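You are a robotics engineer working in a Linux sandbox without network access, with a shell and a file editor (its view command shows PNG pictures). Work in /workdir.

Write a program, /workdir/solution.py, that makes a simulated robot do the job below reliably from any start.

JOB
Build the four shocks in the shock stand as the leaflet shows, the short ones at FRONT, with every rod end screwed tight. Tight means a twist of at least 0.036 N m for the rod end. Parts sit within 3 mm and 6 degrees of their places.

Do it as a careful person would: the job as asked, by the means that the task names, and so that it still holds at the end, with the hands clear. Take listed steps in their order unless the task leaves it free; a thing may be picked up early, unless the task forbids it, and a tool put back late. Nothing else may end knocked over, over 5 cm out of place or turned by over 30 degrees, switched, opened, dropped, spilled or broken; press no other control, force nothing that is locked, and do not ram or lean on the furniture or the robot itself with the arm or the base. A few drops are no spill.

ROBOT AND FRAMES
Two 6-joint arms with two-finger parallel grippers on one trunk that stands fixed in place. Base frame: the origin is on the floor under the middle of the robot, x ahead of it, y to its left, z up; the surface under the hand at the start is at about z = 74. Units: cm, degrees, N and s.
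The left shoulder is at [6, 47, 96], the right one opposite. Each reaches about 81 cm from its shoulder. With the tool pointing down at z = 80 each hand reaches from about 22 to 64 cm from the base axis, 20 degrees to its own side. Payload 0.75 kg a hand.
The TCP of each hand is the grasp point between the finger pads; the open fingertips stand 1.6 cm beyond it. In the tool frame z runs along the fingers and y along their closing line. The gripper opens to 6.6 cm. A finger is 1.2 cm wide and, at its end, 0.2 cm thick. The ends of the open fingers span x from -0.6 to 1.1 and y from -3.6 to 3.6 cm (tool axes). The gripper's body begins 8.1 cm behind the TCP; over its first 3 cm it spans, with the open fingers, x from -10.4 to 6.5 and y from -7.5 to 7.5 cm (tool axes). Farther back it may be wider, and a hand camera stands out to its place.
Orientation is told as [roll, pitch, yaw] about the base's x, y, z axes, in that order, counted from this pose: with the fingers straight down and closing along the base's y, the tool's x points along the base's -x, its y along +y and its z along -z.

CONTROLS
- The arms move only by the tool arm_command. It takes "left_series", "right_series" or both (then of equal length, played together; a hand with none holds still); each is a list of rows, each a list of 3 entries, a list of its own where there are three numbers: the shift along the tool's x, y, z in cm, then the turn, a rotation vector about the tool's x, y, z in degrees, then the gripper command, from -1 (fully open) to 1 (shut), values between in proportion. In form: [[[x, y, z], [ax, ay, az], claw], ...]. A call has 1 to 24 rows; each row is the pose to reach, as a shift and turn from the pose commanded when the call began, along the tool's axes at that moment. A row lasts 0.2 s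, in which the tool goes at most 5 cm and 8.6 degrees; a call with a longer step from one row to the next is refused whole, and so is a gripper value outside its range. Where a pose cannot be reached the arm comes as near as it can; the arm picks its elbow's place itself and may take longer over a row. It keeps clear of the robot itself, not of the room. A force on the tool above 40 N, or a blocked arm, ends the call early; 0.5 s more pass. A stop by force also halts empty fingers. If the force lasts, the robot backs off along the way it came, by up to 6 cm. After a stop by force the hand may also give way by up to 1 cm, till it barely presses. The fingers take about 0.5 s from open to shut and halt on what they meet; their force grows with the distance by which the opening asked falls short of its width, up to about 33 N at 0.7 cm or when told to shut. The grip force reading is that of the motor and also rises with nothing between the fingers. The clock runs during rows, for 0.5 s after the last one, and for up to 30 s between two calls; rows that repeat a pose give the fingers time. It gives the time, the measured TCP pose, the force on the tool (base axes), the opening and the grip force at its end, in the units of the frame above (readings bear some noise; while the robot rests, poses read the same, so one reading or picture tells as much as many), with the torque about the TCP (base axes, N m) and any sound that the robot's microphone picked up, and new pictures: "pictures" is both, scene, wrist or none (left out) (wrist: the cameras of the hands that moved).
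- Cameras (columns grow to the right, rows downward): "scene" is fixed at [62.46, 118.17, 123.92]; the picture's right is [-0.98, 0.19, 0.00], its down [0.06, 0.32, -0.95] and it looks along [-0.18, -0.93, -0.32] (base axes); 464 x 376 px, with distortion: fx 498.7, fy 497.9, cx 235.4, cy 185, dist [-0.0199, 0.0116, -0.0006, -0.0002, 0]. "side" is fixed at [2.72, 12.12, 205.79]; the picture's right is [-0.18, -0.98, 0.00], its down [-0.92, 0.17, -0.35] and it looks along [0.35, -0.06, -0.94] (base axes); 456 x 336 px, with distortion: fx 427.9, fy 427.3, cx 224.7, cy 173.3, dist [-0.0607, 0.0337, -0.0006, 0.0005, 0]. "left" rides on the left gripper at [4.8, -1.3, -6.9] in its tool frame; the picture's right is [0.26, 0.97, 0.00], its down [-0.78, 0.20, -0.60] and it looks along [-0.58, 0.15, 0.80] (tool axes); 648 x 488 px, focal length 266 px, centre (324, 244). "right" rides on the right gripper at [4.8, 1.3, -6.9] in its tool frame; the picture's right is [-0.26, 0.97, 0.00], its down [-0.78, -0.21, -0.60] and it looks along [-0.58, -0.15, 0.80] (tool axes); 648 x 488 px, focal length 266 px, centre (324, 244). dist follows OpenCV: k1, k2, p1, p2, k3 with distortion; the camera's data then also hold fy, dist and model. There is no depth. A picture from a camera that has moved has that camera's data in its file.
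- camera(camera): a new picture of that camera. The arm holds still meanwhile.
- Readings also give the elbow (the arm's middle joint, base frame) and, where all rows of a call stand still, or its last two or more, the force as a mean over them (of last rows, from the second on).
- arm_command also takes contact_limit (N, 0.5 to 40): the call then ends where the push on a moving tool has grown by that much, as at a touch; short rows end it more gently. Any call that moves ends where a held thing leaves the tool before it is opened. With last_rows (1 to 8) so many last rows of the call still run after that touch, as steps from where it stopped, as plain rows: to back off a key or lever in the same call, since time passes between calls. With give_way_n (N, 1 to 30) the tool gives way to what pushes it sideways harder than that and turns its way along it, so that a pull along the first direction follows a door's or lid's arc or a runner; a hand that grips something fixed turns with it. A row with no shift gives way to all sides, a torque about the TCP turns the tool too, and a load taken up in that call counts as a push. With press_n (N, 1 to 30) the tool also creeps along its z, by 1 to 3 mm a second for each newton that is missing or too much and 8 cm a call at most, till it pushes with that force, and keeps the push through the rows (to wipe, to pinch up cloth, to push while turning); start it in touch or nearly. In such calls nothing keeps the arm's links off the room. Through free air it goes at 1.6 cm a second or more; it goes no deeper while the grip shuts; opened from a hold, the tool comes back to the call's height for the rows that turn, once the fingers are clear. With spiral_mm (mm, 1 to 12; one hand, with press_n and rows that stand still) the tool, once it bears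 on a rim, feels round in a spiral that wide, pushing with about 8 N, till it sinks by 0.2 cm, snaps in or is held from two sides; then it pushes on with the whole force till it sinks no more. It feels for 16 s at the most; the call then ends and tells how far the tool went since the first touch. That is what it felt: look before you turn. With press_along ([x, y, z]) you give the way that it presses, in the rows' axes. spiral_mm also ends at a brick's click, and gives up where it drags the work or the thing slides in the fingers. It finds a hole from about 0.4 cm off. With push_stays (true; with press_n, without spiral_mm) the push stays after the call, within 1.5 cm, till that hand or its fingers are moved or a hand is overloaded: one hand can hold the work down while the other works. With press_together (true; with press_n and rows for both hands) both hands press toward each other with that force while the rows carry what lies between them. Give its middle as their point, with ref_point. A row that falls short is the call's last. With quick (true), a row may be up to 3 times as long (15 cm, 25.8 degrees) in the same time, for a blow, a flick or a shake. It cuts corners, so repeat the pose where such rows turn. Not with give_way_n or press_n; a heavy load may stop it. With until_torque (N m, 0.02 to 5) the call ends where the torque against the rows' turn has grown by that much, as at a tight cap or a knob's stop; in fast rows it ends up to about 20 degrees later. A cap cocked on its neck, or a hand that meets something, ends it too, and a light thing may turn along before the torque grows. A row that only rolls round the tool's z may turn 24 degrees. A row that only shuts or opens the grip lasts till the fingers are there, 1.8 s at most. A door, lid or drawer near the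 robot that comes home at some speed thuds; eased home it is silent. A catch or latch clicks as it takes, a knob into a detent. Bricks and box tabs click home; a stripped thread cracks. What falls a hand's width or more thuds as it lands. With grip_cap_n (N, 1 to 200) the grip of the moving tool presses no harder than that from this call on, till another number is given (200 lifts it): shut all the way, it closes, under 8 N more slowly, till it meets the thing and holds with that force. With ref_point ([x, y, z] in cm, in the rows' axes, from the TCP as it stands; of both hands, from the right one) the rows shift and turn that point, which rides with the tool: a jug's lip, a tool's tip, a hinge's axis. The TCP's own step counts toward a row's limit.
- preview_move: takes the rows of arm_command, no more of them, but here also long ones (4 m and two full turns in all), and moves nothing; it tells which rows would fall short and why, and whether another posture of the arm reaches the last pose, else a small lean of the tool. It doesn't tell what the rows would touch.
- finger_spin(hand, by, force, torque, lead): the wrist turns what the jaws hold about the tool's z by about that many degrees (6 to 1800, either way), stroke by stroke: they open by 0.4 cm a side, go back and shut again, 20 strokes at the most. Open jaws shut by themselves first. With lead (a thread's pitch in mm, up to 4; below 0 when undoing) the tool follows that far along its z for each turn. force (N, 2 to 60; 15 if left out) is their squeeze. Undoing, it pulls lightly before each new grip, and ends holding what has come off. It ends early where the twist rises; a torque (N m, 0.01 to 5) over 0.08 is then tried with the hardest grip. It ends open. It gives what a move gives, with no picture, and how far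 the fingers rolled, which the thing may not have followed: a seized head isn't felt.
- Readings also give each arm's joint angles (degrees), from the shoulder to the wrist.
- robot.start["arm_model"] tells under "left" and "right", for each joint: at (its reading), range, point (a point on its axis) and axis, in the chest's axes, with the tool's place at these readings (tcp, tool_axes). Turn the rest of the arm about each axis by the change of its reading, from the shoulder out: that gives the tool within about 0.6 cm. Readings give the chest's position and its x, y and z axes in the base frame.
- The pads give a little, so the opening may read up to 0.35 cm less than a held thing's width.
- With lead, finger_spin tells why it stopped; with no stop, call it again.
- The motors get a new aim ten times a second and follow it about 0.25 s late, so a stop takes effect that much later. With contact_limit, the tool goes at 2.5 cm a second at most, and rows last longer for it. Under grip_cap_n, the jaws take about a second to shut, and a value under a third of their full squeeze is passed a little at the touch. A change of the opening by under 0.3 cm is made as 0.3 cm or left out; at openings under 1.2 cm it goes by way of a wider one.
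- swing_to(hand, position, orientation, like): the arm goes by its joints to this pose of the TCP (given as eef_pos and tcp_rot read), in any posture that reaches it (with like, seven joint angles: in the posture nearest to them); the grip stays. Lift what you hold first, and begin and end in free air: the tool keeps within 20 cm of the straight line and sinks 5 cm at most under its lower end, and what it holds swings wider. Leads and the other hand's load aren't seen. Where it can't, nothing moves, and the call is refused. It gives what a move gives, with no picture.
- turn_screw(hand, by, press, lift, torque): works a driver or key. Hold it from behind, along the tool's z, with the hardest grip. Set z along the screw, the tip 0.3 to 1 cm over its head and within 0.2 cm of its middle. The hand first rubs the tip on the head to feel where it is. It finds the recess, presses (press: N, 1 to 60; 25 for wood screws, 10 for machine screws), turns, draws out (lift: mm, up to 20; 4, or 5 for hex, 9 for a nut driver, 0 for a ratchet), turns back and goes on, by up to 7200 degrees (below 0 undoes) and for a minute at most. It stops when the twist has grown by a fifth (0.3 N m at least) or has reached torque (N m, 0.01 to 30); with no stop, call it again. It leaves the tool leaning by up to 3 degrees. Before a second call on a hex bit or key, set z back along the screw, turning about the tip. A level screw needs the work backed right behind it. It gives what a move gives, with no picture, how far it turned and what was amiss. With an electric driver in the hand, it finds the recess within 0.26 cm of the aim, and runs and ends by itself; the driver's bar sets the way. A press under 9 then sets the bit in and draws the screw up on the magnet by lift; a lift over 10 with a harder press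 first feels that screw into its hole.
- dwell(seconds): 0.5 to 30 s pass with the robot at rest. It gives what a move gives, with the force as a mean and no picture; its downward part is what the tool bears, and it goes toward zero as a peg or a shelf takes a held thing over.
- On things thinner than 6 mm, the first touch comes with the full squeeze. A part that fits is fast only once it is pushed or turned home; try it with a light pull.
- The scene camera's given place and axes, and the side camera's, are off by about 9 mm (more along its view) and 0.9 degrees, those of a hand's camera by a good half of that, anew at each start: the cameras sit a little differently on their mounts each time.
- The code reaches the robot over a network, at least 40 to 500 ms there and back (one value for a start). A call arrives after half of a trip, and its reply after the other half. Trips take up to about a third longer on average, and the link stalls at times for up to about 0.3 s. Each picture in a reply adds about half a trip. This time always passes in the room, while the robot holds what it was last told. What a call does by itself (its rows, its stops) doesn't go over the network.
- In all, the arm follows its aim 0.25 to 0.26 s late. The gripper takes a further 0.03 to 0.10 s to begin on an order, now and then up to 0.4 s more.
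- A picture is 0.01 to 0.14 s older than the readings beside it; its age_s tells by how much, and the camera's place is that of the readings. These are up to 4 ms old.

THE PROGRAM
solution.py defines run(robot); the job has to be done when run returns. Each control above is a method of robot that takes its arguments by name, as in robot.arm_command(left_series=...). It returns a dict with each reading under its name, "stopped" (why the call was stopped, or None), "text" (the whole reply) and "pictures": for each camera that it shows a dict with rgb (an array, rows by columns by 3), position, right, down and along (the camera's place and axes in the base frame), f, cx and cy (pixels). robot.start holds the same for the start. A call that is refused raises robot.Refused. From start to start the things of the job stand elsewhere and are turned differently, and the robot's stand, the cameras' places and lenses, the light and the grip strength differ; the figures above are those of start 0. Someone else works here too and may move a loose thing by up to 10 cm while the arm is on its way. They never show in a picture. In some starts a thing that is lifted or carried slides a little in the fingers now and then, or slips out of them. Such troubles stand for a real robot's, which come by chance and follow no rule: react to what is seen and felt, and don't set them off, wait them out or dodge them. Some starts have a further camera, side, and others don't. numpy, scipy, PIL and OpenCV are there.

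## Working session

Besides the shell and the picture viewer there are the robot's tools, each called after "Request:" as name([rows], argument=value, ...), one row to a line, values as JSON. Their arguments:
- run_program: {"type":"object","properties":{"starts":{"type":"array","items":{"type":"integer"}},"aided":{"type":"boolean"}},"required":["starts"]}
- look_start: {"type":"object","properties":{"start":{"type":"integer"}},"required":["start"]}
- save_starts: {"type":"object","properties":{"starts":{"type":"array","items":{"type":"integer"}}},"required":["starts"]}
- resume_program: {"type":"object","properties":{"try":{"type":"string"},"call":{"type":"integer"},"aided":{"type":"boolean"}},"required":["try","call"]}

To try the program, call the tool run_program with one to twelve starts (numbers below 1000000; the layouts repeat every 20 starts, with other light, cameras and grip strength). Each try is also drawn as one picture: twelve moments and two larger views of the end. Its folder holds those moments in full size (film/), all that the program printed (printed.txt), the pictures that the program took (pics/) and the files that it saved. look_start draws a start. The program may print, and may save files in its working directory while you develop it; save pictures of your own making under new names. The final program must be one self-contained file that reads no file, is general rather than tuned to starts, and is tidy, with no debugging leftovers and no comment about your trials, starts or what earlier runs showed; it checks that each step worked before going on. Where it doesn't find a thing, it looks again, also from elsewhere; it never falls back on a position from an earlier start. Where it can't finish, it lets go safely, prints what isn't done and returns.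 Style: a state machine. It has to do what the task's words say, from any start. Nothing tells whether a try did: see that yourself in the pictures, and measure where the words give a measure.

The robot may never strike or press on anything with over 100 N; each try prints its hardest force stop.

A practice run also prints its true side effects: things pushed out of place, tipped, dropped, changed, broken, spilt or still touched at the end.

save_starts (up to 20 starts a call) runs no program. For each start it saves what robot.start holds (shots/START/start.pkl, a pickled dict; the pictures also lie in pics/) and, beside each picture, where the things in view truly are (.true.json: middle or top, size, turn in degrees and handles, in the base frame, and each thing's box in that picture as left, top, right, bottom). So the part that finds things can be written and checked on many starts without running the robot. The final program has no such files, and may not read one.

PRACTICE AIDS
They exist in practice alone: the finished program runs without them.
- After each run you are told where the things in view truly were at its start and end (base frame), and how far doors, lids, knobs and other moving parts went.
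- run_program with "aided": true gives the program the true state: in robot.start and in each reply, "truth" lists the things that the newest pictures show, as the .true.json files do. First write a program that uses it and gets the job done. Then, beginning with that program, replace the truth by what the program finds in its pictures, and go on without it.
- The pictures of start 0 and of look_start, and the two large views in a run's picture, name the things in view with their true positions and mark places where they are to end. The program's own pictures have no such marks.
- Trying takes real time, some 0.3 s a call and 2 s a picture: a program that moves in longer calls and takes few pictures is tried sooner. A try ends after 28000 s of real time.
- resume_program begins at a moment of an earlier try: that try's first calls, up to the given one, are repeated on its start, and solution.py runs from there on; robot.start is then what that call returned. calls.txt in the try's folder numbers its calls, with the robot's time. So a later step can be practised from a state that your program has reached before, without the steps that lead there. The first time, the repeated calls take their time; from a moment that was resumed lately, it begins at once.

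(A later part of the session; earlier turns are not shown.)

```bash
cd /workdir/runs; for s in 61 64 66 67; do echo "--- $s"; grep -h "  eye \|== centre\|== tighten" 019_start$s/log.txt | sed "s/\['[a-z ]*damper \[[^]]*\]/D/; s/'rod end \[[^]]*\]/R/" | cut -c1-130; done | head -150
```

```text
--- 61
[452 947] == tighten
[453 947]    eye -33.4 sup 0.80 [-0.04 -0.02 -0.21] hd -5.1 D y-93.0 t0']
[456 957]    eye 58.1 sup 0.87 [-0.04 -0.01 -0.13] hd -5.2 D y-94.0 t0']
[459 967]    eye 59.0 sup 0.87 [-0.02 -0.04 -0.17] hd -5.4 D y-94.0 t0']
[459 967] == centre
[462 971]    eye -62.2 sup 0.88 [ 0.04 -0.   -0.18] hd -90.3 D y-94.0 t0']
[465 975]    eye -61.1 sup 0.88 [ 0.03  0.05 -0.16] hd -82.7 D y-92.0 t0']
[468 978]    eye -61.6 sup 0.87 [ 0.    0.12 -0.01] hd -82.7 D y-92.0 t0']
[545 1149] == tighten
[547 1150]    eye -30.4 sup 0.84 [ 0.06 -0.06 -0.08] hd -247.0 D y-94.0 t0']
[550 1160]    eye -34.6 sup 0.85 [ 0.03 -0.07  0.01] hd -247.1 D y-97.0 t0']
[550 1160] == centre
[553 1164]    eye -33.8 sup 0.90 [-0.02  0.05 -0.1 ] hd -12.2 D y-97.0 t0']
[556 1168]    eye -26.3 sup 0.85 [ 0.03  0.09 -0.1 ] hd -4.4 D y-88.0 t0']
[559 1172]    eye -27.2 sup 0.81 [ 0.01  0.08 -0.07] hd -4.1 D y-88.0 t0']
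[600 1295] == tighten
[601 1295]    eye -57.3 sup 0.87 [-0.   -0.07 -0.13] hd 73.1 D y-94.0 t0']
[605 1311]    eye -63.4 sup 0.86 [-0.01 -0.01 -0.12] hd 72.9 D y-97.0 t0']
[605 1311] == centre
[608 1316]    eye -59.9 sup 0.85 [-0.01  0.04 -0.12] hd -62.0 D y-97.0 t0']
[611 1319]    eye -53.8 sup 0.85 [-0.05  0.01 -0.17] hd -54.5 D y-90.0 t0']
[614 1323]    eye -56.1 sup 0.81 [-0.11  0.04  0.07] hd -54.5 D y-90.0 t0']
--- 64
[471 1072] == tighten
[472 1072]    eye -89.3 sup 0.76 [ 0.02 -0.04 -0.14] hd -192.2 D y-94.0 t0']
[476 1078]    eye 89.9 sup 0.78 [ 0.05  0.03 -0.14] hd -191.8 D y-95.0 t0']
[479 1083]    eye -89.1 sup 0.77 [ 0.05  0.   -0.11] hd -192.1 D y-97.0 t0']
[483 1089]    eye -89.6 sup 0.77 [ 0.04 -0.   -0.15] hd -191.8 D y-96.0 t0']
[486 1093]    eye 30.1 sup 0.75 [ 0.05 -0.03 -0.1 ] hd -192.0 D y-97.0 t0']
[490 1099]    eye 29.9 sup 0.73 [ 0.1  -0.04  0.06] hd -192.2 D y-96.0 t0']
[493 1104]    eye -89.8 sup 0.78 [ 0.09 -0.01  0.02] hd -191.6 D y-97.0 t0']
[496 1108]    eye 89.1 sup 0.76 [ 0.04  0.01 -0.11] hd -191.9 D y-97.0 t0']
[501 1116]    eye -89.4 sup 0.82 [ 0.05  0.03 -0.11] hd -191.8 D y-96.0 t0']
[504 1120]    eye 89.9 sup 0.80 [ 0.04  0.01 -0.13] hd -192.3 D y-97.0 t0']
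[508 1126]    eye -60.5 sup 0.74 [ 0.06  0.   -0.08] hd -192.0 D y-97.0 t0']
[513 1134]    eye -90.0 sup 0.74 [ 0.04 -0.03 -0.13] hd -192.1 D y-97.0 t0']
[516 1139]    eye -60.3 sup 0.75 [ 0.07 -0.03 -0.06] hd -192.1 D y-97.0 t0']
[521 1146]    eye 30.1 sup 0.74 [ 0.04 -0.01 -0.13] hd -192.3 D y-96.0 t0']
[524 1151]    eye 89.0 sup 0.72 [ 0.04 -0.01 -0.12] hd -192.0 D y-97.0 t0']
[529 1159]    eye 60.2 sup 0.66 [ 0.03 -0.02 -0.2 ] hd -192.3 D y-97.0 t0']
[532 1171]    eye -60.3 sup 0.78 [ 0.02 -0.03 -0.16] hd -192.2 D y-96.0 t0']
[537 1182]    eye -60.6 sup 0.71 [ 0.03 -0.05 -0.17] hd -192.2 D y-97.0 t0']
[537 1182] == centre
[541 1190]    eye 89.9 sup 0.75 [-0.01  0.03 -0.11] hd -62.0 D y-97.0 t0']
[544 1194]    eye 89.9 sup 0.74 [-0.07  0.01 -0.08] hd -54.8 D y-89.0 t0']
[547 1198]    eye -58.9 sup 0.74 [-0.05  0.01 -0.06] hd -54.6 D y-89.0 t0']
[590 1336] == tighten
[591 1336]    eye -56.6 sup 0.78 [ 0.03 -0.02 -0.07] hd -195.8 D y-97.0 t0']
[595 1343]    eye -30.3 sup 0.75 [ 0.04  0.   -0.06] hd -195.8 D y-97.0 t0']
[600 1354]    eye -89.3 sup 0.71 [ 0.03 -0.01 -0.1 ] hd -195.5 D y-95.0 t0']
[605 1374]    eye -30.3 sup 0.76 [ 0.09 -0.07  0.06] hd -195.7 D y-94.0 t0']
[610 1384]    eye -32.1 sup 0.77 [ 0.06 -0.08  0.04] hd -195.5 D y-97.0 t0']
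[610 1384] == centre
[613 1388]    eye -60.1 sup 0.77 [ 0.06 -0.1   0.11] hd -210.5 D y-97.0 t0']
[616 1393]    eye -30.0 sup 0.75 [ 0.02 -0.13  0.11] hd -203.0 D y-90.0 t0']
[619 1396]    eye -31.1 sup 0.88 [ 0.   -0.12  0.16] hd -202.8 D y-90.0 t0']
[622 1404]    eye -31.7 sup 0.90 [-0.07 -0.04 -0.16] hd 44.2 D y-90.0 t0']
[692 1571] == tighten
[693 1571]    eye -60.1 sup 0.78 [ 0.    0.01 -0.07] hd -199.7 D y-97.0 t0']
[697 1581]    eye -60.2 sup 0.77 [-0.01 -0.03 -0.06] hd -199.4 D y-97.0 t0']
[697 1581] == centre
[700 1585]    eye -61.4 sup 0.77 [-0.01 -0.05 -0.12] hd -239.4 D y-97.0 t0']
[703 1589]    eye -60.0 sup 0.80 [-0.02 -0.14  0.01] hd -231.9 D y-90.0 t0']
[706 1594]    eye -62.3 sup 0.85 [-0.03 -0.14 -0.02] hd -231.2 D y-90.0 t0']
[754 1751] == tighten
[757 1754]    eye -0.0 sup 0.79 [-0.05 -0.03 -0.11] hd -9.7 D y-96.0 t0']
[760 1760]    eye 0.3 sup 0.76 [-0.01 -0.04 -0.15] hd -9.7 D y-97.0 t0']
[765 1772]    eye 0.2 sup 0.64 [-0.01 -0.01 -0.15] hd -9.8 D y-92.0 t0']
[765 1772] == centre
[768 1776]    eye -0.2 sup 0.75 [-0.01 -0.07 -0.11] hd -14.8 D y-93.0 t0']
[771 1780]    eye 0.1 sup 0.78 [-0.03 -0.05 -0.12] hd -7.5 D y-84.0 t0']
[774 1785]    eye -35.6 sup 0.87 [-0.03 -0.04 -0.13] hd -7.3 D y-84.0 t0']
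--- 66
[508 984] == tighten
[510 986]    eye -60.0 sup 0.84 [ 0.06 -0.08 -0.01] hd -212.4 D y-96.0 t0']
[513 992]    eye -59.9 sup 0.85 [ 0.08 -0.12  0.11] hd -212.4 D y-97.0 t0']
[513 992] == centre
[516 994]    eye -60.3 sup 0.80 [ 0.02 -0.11 -0.03] hd -237.3 D y-97.0 t0']
[519 998]    eye -59.4 sup 0.85 [-0.04 -0.15 -0.01] hd -229.9 D y-90.0 t0']
[522 1001]    eye -58.9 sup 0.84 [-0.02 -0.21  0.16] hd -229.7 D y-90.0 t0']
[525 1007]    eye -59.2 sup 0.88 [-0.06 -0.09 -0.13] hd 27.8 D y-90.0 t0']
[574 1137] == tighten
[575 1137]    eye -59.7 sup 0.85 [ 0.15 -0.01  0.06] hd -207.9 D y-90.0 t0']
[578 1144]    eye -59.6 sup 0.85 [ 0.07 -0.09  0.02] hd -207.8 D y-96.0 t0']
[578 1144] == centre
[581 1147]    eye -63.3 sup 0.78 [ 0.02 -0.15  0.05] hd -237.6 D y-96.0 t0']
[584 1150]    eye -60.4 sup 0.84 [-0.   -0.2   0.09] hd -230.0 D y-88.0 t0']
[587 1153]    eye -60.3 sup 0.80 [ 0.   -0.18  0.14] hd -229.9 D y-88.0 t0']
[590 1160]    eye -59.9 sup 0.82 [-0.07 -0.04 -0.19] hd 32.0 D y-88.0 t0']
[646 1291] == tighten
[647 1291]    eye -60.7 sup 0.83 [ 0.07 -0.04 -0.02] hd -203.5 D y-90.0 t0']
[652 1299]    eye 29.7 sup 0.77 [ 0.06 -0.05 -0.15] hd -203.5 D y-97.0 t0']
[656 1317]    eye -60.4 sup 0.82 [ 0.06 -0.11 -0.08] hd -203.6 D y-94.0 t0']
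[659 1324]    eye -60.3 sup 0.82 [ 0.07 -0.08 -0.07] hd -203.2 D y-97.0 t0']
[659 1324] == centre
[662 1327]    eye 60.5 sup 0.73 [ 0.   -0.1  -0.14] hd -238.4 D y-97.0 t0']
[665 1331]    eye -62.1 sup 0.83 [-0.01 -0.21  0.08] hd -230.7 D y-90.0 t0']
[668 1334]    eye -64.3 sup 0.78 [-0.01 -0.23  0.09] hd -230.5 D y-90.0 t0']
--- 67
[476 868] == tighten
[477 868]    eye -57.6 sup 0.83 [ 0.07 -0.03 -0.1 ] hd -231.9 D y-88.0 t0']
[480 876]    eye -89.5 sup 0.81 [ 0.03 -0.01 -0.17] hd -231.9 D y-97.0 t0']
[483 881]    eye -89.6 sup 0.83 [ 0.03 -0.01 -0.16] hd -232.3 D y-97.0 t0']
[486 888]    eye 88.1 sup 0.78 [ 0.04  0.   -0.15] hd -232.0 D y-96.0 t0']
[486 888] == centre
[490 892]    eye 83.0 sup 0.86 [-0.02 -0.05 -0.11] hd 87.9 D y-96.0 t0']
[493 895]    eye 86.3 sup 0.83 [-0.02 -0.08 -0.03] hd -264.4 D y-89.0 t0']
[496 898]    eye 66.1 sup 0.64 [-0.01 -0.05 -0.08] hd -264.1 D y-89.0 t0']
[540 1017] == tighten
[541 1017]    eye -30.1 sup 0.86 [ 0.06  0.03 -0.09] hd -195.5 D y-97.0 t0']
[546 1023]    eye -31.5 sup 0.83 [ 0.05  0.03 -0.1 ] hd -195.3 D y-97.0 t0']
[550 1028]    eye -30.9 sup 0.81 [ 0.07 -0.02 -0.03] hd -195.3 D y-95.0 t0']
[550 1028] == centre
[553 1031]    eye -55.3 sup 0.83 [ 0.05 -0.02 -0.09] hd -210.3 D y-95.0 t0']
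[556 1034]    eye -34.0 sup 0.88 [ 0.07 -0.   -0.11] hd -202.7 D y-89.0 t0']
[559 1037]    eye -35.0 sup 0.90 [ 0.09 -0.03 -0.07] hd -202.7 D y-89.0 t0']
[609 1166] == tighten
[610 1166]    eye -26.7 sup 0.87 [ 0.03  0.01 -0.08] hd -199.1 D y-90.0 t0']
[613 1173]    eye -61.2 sup 0.86 [ 0.03  0.02 -0.14] hd -199.1 D y-95.0 t0']
[616 1181]    eye -63.0 sup 0.81 [ 0.07 -0.03 -0.02] hd -198.8 D y-97.0 t0']
[616 1181] == centre
[619 1184]    eye -65.2 sup 0.69 [ 0.01 -0.06 -0.11] hd -243.8 D y-97.0 t0']
[622 1186]    eye -63.4 sup 0.82 [-0.03 -0.12 -0.12] hd -236.2 D y-90.0 t0']
[625 1189]    eye -65.5 sup 0.83 [ 0.01 -0.17  0.1 ] hd -236.0 D y-90.0 t0']
[628 1195]    eye -64.7 sup 0.85 [-0.03 -0.04 -0.21] hd 40.7 D y-90.0 t0']
[690 1376] == tighten
[691 1376]    eye -30.4 sup 0.90 [ 0.02 -0.   -0.19] hd -9.7 D y-83.0 t0']
[695 1384]    eye -36.3 sup 0.89 [ 0.04 -0.06 -0.17] hd -9.7 D y-92.0 t0']
[695 1384] == centre
[698 1386]    eye -38.4 sup 0.90 [ 0.02 -0.04 -0.14] hd -34.8 D y-93.0 t0']
[701 1389]    eye -32.0 sup 0.86 [-0.01 -0.03 -0.12] hd -27.4 D y-85.0 t0']
[704 1392]    eye -31.6 sup 0.89 [ 0.01 -0.04 -0.13] hd -27.4 D y-85.0 t0']
```

```bash
cd /workdir && ls && wc -l src/* && cat src/70_job*
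```

```text
build.py
dev
old
pics
runs
shots
solution.py
src
start0
v
   352 src/10_core.py
   209 src/20_hand.py
   201 src/30_view.py
   318 src/40_parts.py
   186 src/50_world.py
   363 src/60_plan.py
   508 src/70_job.py
  2137 total


# ---------------------------------------------------------------------------------------------------------------------
# The job
# ---------------------------------------------------------------------------------------------------------------------

# Where to look for the stand, in the base frame, with y toward the hand's own side.
STAND_SEARCH = [(45, 10), (45, -10), (45, 30), (32, 10), (58, 15)]
# Looks over the bench: x, y toward the hand's own side, lean, heading off the arm's plane, roll.
SURVEY = [(-2, 0, 10, 0, 0), (-10, 6, 0, 0, 50), (2, 2, 35, -25, 0), (-12, 8, 15, 0, -60), (-2, 8, 30, 30, 20),
          (-12, 20, 10, 0, 110), (-16, 24, 0, 0, 0), (-12, 36, 5, 0, 40), (2, 24, 10, 0, 0), (6, 34, 15, 0, -30)]
SEARCH_GRID = [(x, y) for x in (-24, -8, 8) for y in (-46, -28, -9, 9, 28, 46)]
# Offsets in x, y and yaw for one try after another at getting a part in.
SEEK = [(0, 0, 0), (0, 0, 0), (0.08, 0, 8), (-0.08, 0, -8), (0, 0.08, -14), (0, -0.08, 14), (0.1, 0.08, -4),
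        (-0.1, -0.08, 4), (-0.1, 0.08, 20), (0.1, -0.08, -20)]
SEAT_TORQUE = 0.16
THREAD_PITCH, THREAD_TURNS = 0.07, 8.0
LIGHT_GRIP = 0.75
SLOT_PLAY = 7.5
EYE_YAWS = range(0, 180, 30)
MOST_SETBACKS = 40


class Job:
    """The state machine: each state is a method that returns the next state, or None at the end."""

    def __init__(self, robot):
        self.robot = robot
        self.hands = [Hand(robot, "left"), Hand(robot, "right")]
        self.world, self.steps = World(), leaflet_steps()
        self.filled, self.tight = {}, set()
        self.turns, self.tighten_tries = dict.fromkeys(self.steps[-1], 0.0), dict.fromkeys(self.steps[-1], 0)
        self.route = self.strokes = self.yaw = self.level = self.missed_at = None
        self.outlooks, self.searches, self.tries, self.setbacks = [], 0, 0, 0

    def run(self, state):
        while state:
            try:
                patience = MOST_SETBACKS + 8 * any(hand.load for hand in self.hands)
                state = self.finish() if self.setbacks > patience else state()
            except (Trouble, self.robot.Refused) as trouble:
                self.setback(trouble)
                state = self.recover

    def setback(self, reason):
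        print("Setback:", reason)
        self.setbacks += 1

    def slack_rod_ends(self):
        """The seats whose rod ends are on and still worth turning."""
        return [seat for seat, tries in self.tighten_tries.items() if seat in self.filled and seat not in self.tight and tries < 4]

    # Moving and looking

    def planner(self):
        return Planner(self.world, self.hands)

    def other(self, hand):
        return self.hands[hand is self.hands[0]]

    def travel(self, hand, goal, *later):
        """Take a hand to a pose. The other hand is parked if it is in the way there or at the later poses."""
        other, planner = self.other(hand), self.planner()
        hand.regain_aim()
        crowded = min(planner.room(hand, pose, FULL_OPENING, other.solids(), 50.0, True) for pose in (goal, *later)) < 2.5
        path = None if crowded and not other.load else planner.path(hand, goal, other.solids())
        if path is None and not other.parked and not other.load:
            self.park(other)
            path = planner.path(hand, goal, other.solids())
        if path is None:
            raise Trouble("the %s hand has no free way" % hand.side)
        hand.follow_joints(path)

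    def park(self, hand):
        if not hand.parked:
            hand.regain_aim()
            path = self.planner().path(hand, hand.calibration.tool(PARKED), self.other(hand).solids())
            if path is None:
                raise Trouble("the %s hand has no free way back" % hand.side)
            hand.follow_joints(path)
            hand.parked = True

    def look(self, hand):
        other = self.other(hand)
        picture = self.robot.camera(camera=hand.side)["pictures"][hand.side]
        view = View(hand, picture, other.gripper.solids(round(other.opening, 1)).placed(other.pose()))
        view.locate(sum((h.load.kind.solids.placed(h.pose() @ h.held) for h in self.hands if h.load), self.world.parts()))
        return view

    @staticmethod
    def outlook(hand, x, y, lean, heading=0.0, roll=0.0, distance=30.0, lowest=95.0, z=76.0):
        """A high pose from which a hand sees a place, leaning as little more than asked as reach allows; or None."""
        target = np.array([x, y, z])
        for more in range(0, 50, 4):
            R = tool_axes(hand.azimuth(target) + heading, lean + more) @ rot_z(roll)
            short = lowest - hand.looking(target, R, distance).p[2]
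            pose = hand.looking(target, R, distance + 1.3 * max(short, 0.0))
            if hand.slack(pose) > 0:
                return pose
        return None

    # States

    def find_stand(self):
        """Fix the bench frame; until then the hands only move high above the table."""
        self.world.loose = [Part(LONG_DAMPER, Pose(hole, np.eye(3))) for hole in RACK_HOLES]
        for hand, side in zip(self.hands[::-1], (-1, 1)):
            other = self.other(hand)
            other.regain_aim()
            other.follow_joints(other.joint_path(other.q, PARKED))
            other.parked = True
            for target in [None] + STAND_SEARCH:
                pose = target and self.outlook(hand, target[0], side * target[1], 15, 20 * side, distance=36, lowest=99)
                if pose:
                    hand.regain_aim()
                    hand.follow_joints(hand.joint_path(hand.q, hand.joints(pose)))
                if self._makes_out_stand(hand):
                    other.calibration.guess_bench(*hand.calibration.stand())
                    return self.survey
        self.setback("the shock stand was not found")
        return None

    def _makes_out_stand(self, hand):
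        picture = self.robot.camera(camera=hand.side)["pictures"][hand.side]
        rough = View(hand, picture).rough_stand()
        for flip in (0, 180) if rough else ():
            hand.calibration.guess_bench(rough[0], rough[1] + flip)
            if View(hand, picture).locate(self.world.parts()):
                return True
        hand.calibration.guess_bench(np.zeros(2), 0.0)
        return False

    def survey(self):
        """Each hand looks over its half of the bench, which also calibrates its arm."""
        views = []
        for hand in sorted(self.hands, key=lambda hand: hand.parked):
            self.park(self.other(hand))
            side = np.sign(hand.calibration.shoulder()[1])
            for x, y, lean, heading, roll in SURVEY:
                pose = self.outlook(hand, x, side * y, lean, side * heading, side * roll)
                if pose:
                    self.travel(hand, pose)
                    views.append(self.look(hand))
        views = [view for view in views if view.located or view.locate(self.world.parts())]
        if any(sum(view.hand is hand for view in views) < 3 for hand in self.hands):
            raise Trouble("a camera has made out too little of the bench")
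        self.world.take_in_survey(views)
        return self.choose

    def choose(self):
        """The next part of the leaflet's first unfinished step."""
        if self.slack_rod_ends():
            return self.run_down
        for step in self.steps:
            seats = [seat for seat in step if seat not in self.filled]
            if seats:
                self.route, self.yaw, self.tries = self.planner().next_route(seats), None, 0
                return self.approach if self.route else self.search
        return self.finish

    def search(self):
        """Take another look, first where a part went missing, then all over the table."""
        if not self.outlooks:
            self.searches += 1
            if self.searches > 3:
                return self.finish
            near = [] if self.missed_at is None else [tuple(self.missed_at[:2])] * 2
            grid = sorted(SEARCH_GRID, key=lambda xy: norm(np.subtract(xy, near[0] if near else 0)))
            self.outlooks = [(xy, 70 * ((self.searches + k) % 3 - 1)) for k, xy in enumerate(near + grid)]
        xy, roll = self.outlooks.pop(0)
        hand = min(self.hands, key=lambda hand: norm(hand.calibration.shoulder()[:2] - xy))
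        pose = self.outlook(hand, *xy, 5, roll=roll, distance=25, lowest=92) or self.outlook(hand, *xy, 5)
        if pose:
            hand.want_opening(FULL_OPENING)
            self.travel(hand, pose)
            self.world.take_in(self.look(hand))
        return self.choose

    def approach(self):
        """Hover by the part and see exactly where it is now."""
        route = self.route
        hand, part, planned = route.hand, route.part, route.pose
        hand.want_opening(route.opening)
        self.travel(hand, backed_off(planned), planned)
        view = self.look(hand)
        self.world.take_in(view)
        if part not in self.world.loose or not self.world.examine(part, view):
            self.setback("a %s is not where it was" % part.kind.name)
            part.failures += 1
            self.missed_at = part.middle()
            return self.choose
        _, route.pose, route.opening = self.planner().pick(hand, part, route.grip, heading_of(planned))
        if route.pose is None:
            self.setback("a %s cannot be taken as planned" % part.kind.name)
            return self.choose
        change = route.pose.minus(planned)
        if norm(change[:3]) < 2.5 and norm(change[3:]) < 25:
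            return self.pick
        self.setbacks += 0.2
        return self.approach

    def pick(self):
        route = self.route
        hand, part = route.hand, route.part
        point, above = route.grip.tool.into(UP * route.grip.tip), route.pose.shifted(0.9 * UP)
        hand.want_opening(route.opening)
        hand.follow(hand.pose().line_to(route.pose.shifted(3.2 * UP), 1.5) + route.pose.shifted(3.2 * UP).line_to(above, 0.8))
        hand.settle(above, point, sideways=0.1, upright=0.3, tries=3)
        hand.settle(route.pose, point, sideways=0.15, upright=0.1, tries=3)
        hand.set_opening(0.0)
        held = hand.pose().inverse() @ min(part.frames(), key=lambda frame: frame.R[:, 2] @ route.pose.R[:, 2])
        held.p[1] -= held.out_of(UP * route.grip.tip)[1]
        if not self._grips(hand):
            self.setback("the fingers missed a %s" % part.kind.name)
            part.failures += 1
            hand.mishaps.append(route.pose)
            self._let_go(hand, route.opening, 4.0)
            return self.choose
        self.world.loose.remove(part)
        hand.load, hand.held = part, held
        self.outlooks, self.searches = [], 0
        hand.straight(hand.pose().shifted(3.0 * UP), 0.8)
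        return self.carry

    def _grips(self, hand):
        width = self.route.grip.width
        return (0.7 * width - 0.15 if width > 2 else 0.12) < hand.opening < max(width, 1.1) + 0.3

    def _let_go(self, hand, opening, rise):
        hand.load = None
        hand.set_opening(opening)
        hand.straight(self.planner().raised(hand, hand.pose(), hand.pose().p[2] + rise), 1.0)

    def carry(self):
        """Bring the part over its seat, and see with both cameras how it sits in the fingers."""
        route = self.route
        hand, seat, observer = route.hand, route.seat, self.other(route.hand)
        for look in range(4):
            planner, there = self.planner(), look + self.tries > 0
            choices = [seat.yaws] if seat.yaws and there else [[self.yaw], None] if there else [None]
            plans = [planner.place(hand, hand.load, hand.held, route.grip.width, seat, yaws) for yaws in choices]
            if plans[-1][0] >= NO_WAY:
                return self.put_aside
            _, self.yaw, self.level = next(plan for plan in plans if plan[0] < NO_WAY)
            hover, low = (seat.at(z, self.yaw) @ seat.tool(hand.held) for z in (seat.clear, self.level))
            change = hover.minus(hand.pose())
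            if look and norm(change[:3]) < 1.2 and norm(change[3:]) < 7:
                break
            if there and norm(change[3:]) < 60:
                hand.straight(hover, 1.0)
            else:
                self.travel(hand, hover, low)
            if seat.lying:
                return self.insert if self._grips(hand) else self.lose
            views, path = [self.look(hand)], planner.watch(observer, hand, low, seat)
            if path:
                observer.want_opening(FULL_OPENING)
                observer.regain_aim()
                observer.follow_joints(path)
            if path is not None:
                views.append(self.look(observer))
            if not self._grips(hand):
                return self.lose
            if not self._measure_load(hand, views) and seat.name:
                self.setback("a %s sits badly in the fingers" % seat.kind.name)
                return self.put_aside
        return self.insert

    def _measure_load(self, hand, views):
        tool = hand.pose()
        part = seen_in_hand(hand.load.kind, tool, hand.held, views, self.world.cover())
        if part and part.kind in DAMPERS and len(views) > 1:
            spins = np.arange(0, 180, 3)
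            part.pose = Pose(part.pose.p, part.pose.R @ rot_z(bearing(part.pose.R.T @ tool.R[:, 1]) - 90))
            self.route.misfits = self.route.misfits * 0.7 + eye_misfits(part, views[1], spins)
            part.pose = Pose(part.pose.p, part.pose.R @ rot_z(spins[self.route.misfits.argmin()]))
        if part:
            hand.held = tool.inverse() @ part.pose
        return part

    def insert(self):
        """Lower the part in short pushes for as long as the readings show it going in."""
        hand, seat = self.route.hand, self.route.seat
        dx, dy, spin = SEEK[self.tries]
        tool, foot = seat.tool(hand.held), hand.held.p

        def at(z):
            return seat.at(z, self.yaw + spin * bool(seat.yaws)).shifted([dx, dy, 0]) @ tool

        def height():
            return hand.pose().out_of(foot)[2]

        above = at(seat.entry + 0.45)
        if norm(above.minus(hand.pose()) * [1, 1, 1, 0.3, 0.3, 0.3]) > 1.3:
            hand.straight(above, 0.8)
        hand.settle(above, foot, sideways=seat.play, upright=0.25)
        z, before = seat.entry, np.inf
        while z < before - 0.25 and (z > self.level + 0.2 or before == np.inf):
            hand.creep(at(max(z - 1.3, self.level - seat.push)), foot, rows=4)
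            z, before = height(), z
        if z < self.level + seat.leeway and (seat not in self.turns or self._has_caught(hand, seat, z)):
            return self.release
        self.tries += 1
        hand.straight(at(seat.clear), 0.8)
        if self.tries < len(SEEK):
            return self.carry
        self.setback("a %s will not go in" % seat.kind.name)
        return self.put_aside

    def _has_caught(self, hand, seat, z):
        """Whether a rod end, pushed down to z, has taken hold of its rod: then a light pull lifts the whole shock."""
        observer, pressed, lift = self.other(hand), hand.pose(), 0.0
        before = self.look(observer)
        for pull in (0.6, 0.75, 0.9, 1.1):
            if lift < 0.35:
                hand.creep(pressed.shifted(pull * UP), hand.held.p, rows=2)
                lift = hand.pose().p[2] - pressed.p[2]
        rise = self.world.rise_on(seat, before, self.look(observer))
        if z > self.level + 0.08 if rise is None else rise < lift / 3:
            return False
        hand.creep(pressed.shifted(-0.3 * UP), hand.held.p, rows=3)
        return True

    def release(self):
        hand, seat = self.route.hand, self.route.seat
        tip = hand.pose().out_of(PAD)[:, 2].min()
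        self._let_go(hand, self.route.grip.width + 1.0, max(2.5, seat.clear - tip))
        return self.check

    def _inspect(self, hand, seat, yaws, highest):
        """The part on a seat, as the pictures have it. Unless it is plainly low enough, look from more sides."""
        views = [self.look(looker) for looker in self.hands if not looker.parked]
        for heading in (0, 35, -35, None):
            seen = self.world.seen_on(seat, yaws, views)
            if heading is None or seen.support > 0.45 and seen.pose.p[2] < highest:
                return seen
            pose = self.outlook(hand, *seat.xy, 30, heading, distance=20, lowest=92, z=seat.seated + seat.kind.height / 2)
            if pose:
                hand.want_opening(FULL_OPENING)
                self.travel(hand, pose)
                views.append(self.look(hand))

    def check(self):
        """See whether the part sits where it should."""
        hand, seat, part = self.route.hand, self.route.seat, self.route.part
        highest = seat.seated + (0.75 if seat.kind is ROD_END else 0.3)
        seen = self._inspect(hand, seat, [self.yaw], highest)
        if seen.support < 0.3:
            self.setback("a %s did not stay in its place" % seat.kind.name)
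            self.missed_at = seen.middle()
        elif seat.name and seen.pose.p[2] < highest:
            part.pose = seat.at(seat.seated, self.yaw)
            self.world.mounted.append(part)
            self.filled[seat] = part
            print("In place:", seat.name)
        else:
            if seat.name:
                self.setback("a %s sits too high" % seat.kind.name)
            part.pose, part.support = seen.pose, 2.0
            part.spread = IN_HOLE if seat.kind in DAMPERS and not seat.lying else RESTING
            part.failures += 0.3
            self.world.loose.append(part)
        return self.choose

    def put_aside(self):
        """Stand the part somewhere free, to be taken again with another grip."""
        route, planner = self.route, self.planner()
        hand = route.hand
        route.part.failures += 1
        self.setbacks += 0.5
        rests = [rest for rest in planner.rests(hand.load) if norm(rest.xy - route.seat.xy) > 0.1]
        for rest in sorted(rests, key=lambda rest: norm(rest.xy - hand.pose().p[:2])):
            if planner.place(hand, hand.load, hand.held, route.grip.width, rest)[1] is not None:
                route.seat, route.stops, self.tries = rest, 0, 0
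                return self.carry
        raise Trouble("there is no place to put a %s down" % hand.load.kind.name)

    def lose(self):
        """A part has slipped out. Over its seat it may have dropped into place; elsewhere it has to be found again."""
        hand, part = self.route.hand, self._load_as_held()
        self.setback("a %s slipped from the fingers" % part.kind.name)
        self.missed_at = part.middle()
        if self.yaw is not None and self.route.seat.is_under(part):
            return self.release
        hand.load = None
        hand.set_opening(FULL_OPENING / 2)
        return self.search

    def _load_as_held(self):
        hand = self.route.hand
        return Part(hand.load.kind, hand.pose() @ hand.held)

    def run_down(self):
        """Spin a rod end down its thread in brisk strokes, with a grip so light that it slips at the thread's end."""
        seat = self.slack_rod_ends()[0]
        self.tighten_tries[seat] += 1
        strokes = self.strokes = self.planner().strokes(self.filled[seat], seat)
        hand, first, last = strokes.hand, strokes.first, strokes.last
        hand.want_opening(SWING_OPENING)
        self.travel(hand, strokes.at(first, 3.5), *[strokes.at(heading) for heading in np.linspace(first, last, 5)])
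        hand.straight(strokes.at(first), 0.8)
        poses, openings = [], []
        while self.turns[seat] < THREAD_TURNS:
            rise = THREAD_PITCH * (THREAD_TURNS - self.turns[seat]) / 2
            for start, end, opening in ((first, last, LIGHT_GRIP), (last, first, SWING_OPENING)):
                swing = strokes.swing(start, end, strokes.step, rise)
                poses += swing + swing[-1:]
                openings += [opening] * (len(swing) + 1)
            self.turns[seat] += (first - last) / 360
        if poses:
            hand.follow(poses, openings=openings, quick=True)
        return self.tighten

    def tighten(self):
        """Turn on with a full grip. The rod end is tight once its eye stands still while the fingers twist on it."""
        strokes = self.strokes
        hand, seat, first = strokes.hand, strokes.seat, strokes.first
        eye, twist, turned = None, 0.0, 0.0
        while turned < THREAD_TURNS:
            yaw = self._eye_yaw(first)
            if yaw is None:
                break
            if eye is None or abs(wrap(yaw - eye, 180)) > 10:
                eye, twist = yaw, 0.0
            if abs(wrap(twist, 180)) > 35:
                return self.centre
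            hand.want_opening(0.0)
            hand.follow(strokes.swing(first, strokes.last, 7.6), until_torque=SEAT_TORQUE)
            advance = wrap(first - heading_of(hand.pose()) - 150) + 150
            twist, turned = twist + advance, turned + max(advance / 360, 0.15)
            hand.want_opening(SWING_OPENING)
            hand.follow(strokes.swing(first - advance, first, strokes.step), quick=True)
        self._let_go(hand, SWING_OPENING + 0.6, 3.5)
        seen = self._inspect(hand, seat, EYE_YAWS, seat.seated + 0.1)
        if seen.support < 0.3:
            self.world.mounted.remove(self.filled.pop(seat))
            self.missed_at, self.turns[seat] = seen.middle(), 0.0
        self.setback(seat.name + (" does not get tight" if seat in self.filled else " has come off"))
        return self.choose

    def _eye_yaw(self, heading):
        """Settle the open fingers round the rod end and see how its eye is turned; None if it is not there."""
        strokes = self.strokes
        strokes.hand.settle(strokes.at(heading), strokes.point, sideways=0.2, upright=0.3, tries=2)
        seen = self.world.seen_on(strokes.seat, EYE_YAWS, [self.look(strokes.hand)])
        strokes.eye = bearing(seen.pose.R[:, 0])
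        return strokes.eye if seen.support > 0.35 else None

    def centre(self):
        """The twist has turned the damper to one side of its slot. Take the rod end by its shank and turn it back."""
        strokes = self.strokes
        hand, seat, eye = strokes.hand, strokes.seat, strokes.eye
        start = min(np.arange(strokes.first - 5, strokes.last, -5), key=lambda heading: abs(wrap(heading - eye, 180)))
        hand.follow(strokes.swing(strokes.first, start - 5, strokes.step), quick=True)
        self._eye_yaw(start)
        hand.want_opening(0.0)
        hand.follow(strokes.swing(start, start + SLOT_PLAY, 3.0))
        hand.set_opening(SWING_OPENING)
        self.world.seen_on(strokes.seat, EYE_YAWS, [self.look(strokes.hand)])
        self._let_go(hand, SWING_OPENING + 0.6, 3.5)
        if self._inspect(hand, seat, EYE_YAWS, seat.seated + 0.1).pose.p[2] < seat.seated + 0.1:
            self.tight.add(seat)
            print("Tight:", seat.name)
        else:
            self.setback(seat.name + " is stuck too high")
        return self.choose

    def recover(self):
        """After a stop or a refusal, go on with what a hand still holds, or else lift the hands clear."""
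        route = self.route
        if route and route.hand.load:
            part, self.tries = self._load_as_held(), 0
            route.stops += 1
            if not self._grips(route.hand):
                return self.lose
            if route.seat in self.turns and route.seat.is_under(part) and part.pose.p[2] < route.seat.entry + 0.1:
                # A rod end that may have caught its rod must not be pulled away.
                return self.release
            return self.carry if route.stops % 3 else self.put_aside
        for hand in self.hands:
            if not hand.parked and hand.pose().p[2] < 92:
                self._let_go(hand, min(hand.opening + 1.0, FULL_OPENING), 4.0)
        return self.choose if self.world.views else self.survey

    def _set_down(self, hand):
        """Lower a load until it is about to touch something, and let it go."""
        planner, pose = self.planner(), hand.pose()
        while planner.room(hand, pose.shifted(-0.3 * UP), hand.opening, planner.obstacles(hand.load), 0.0, True) > 0:
            pose = pose.shifted(-0.3 * UP)
        hand.straight(pose, 0.8)
        self._let_go(hand, hand.opening + 1.0, 4.0)

    def finish(self):
        for hand in sorted(self.hands, key=lambda hand: not hand.load):
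            try:
                if hand.load:
                    self._set_down(hand)
                self.park(hand)
            except (Trouble, self.robot.Refused) as trouble:
                print("The %s hand stays where it is: %s" % (hand.side, trouble))
        undone = [seat.name + " is not in place" for step in self.steps for seat in step if seat not in self.filled]
        undone += [seat.name + " is not tight" for seat in self.steps[-1] if seat in self.filled and seat not in self.tight]
        print("Not done: " + "; ".join(undone) if undone else "All four shocks are built and their rod ends are tight.")


def run(robot):
    job = Job(robot)
    job.run(job.find_stand)
```

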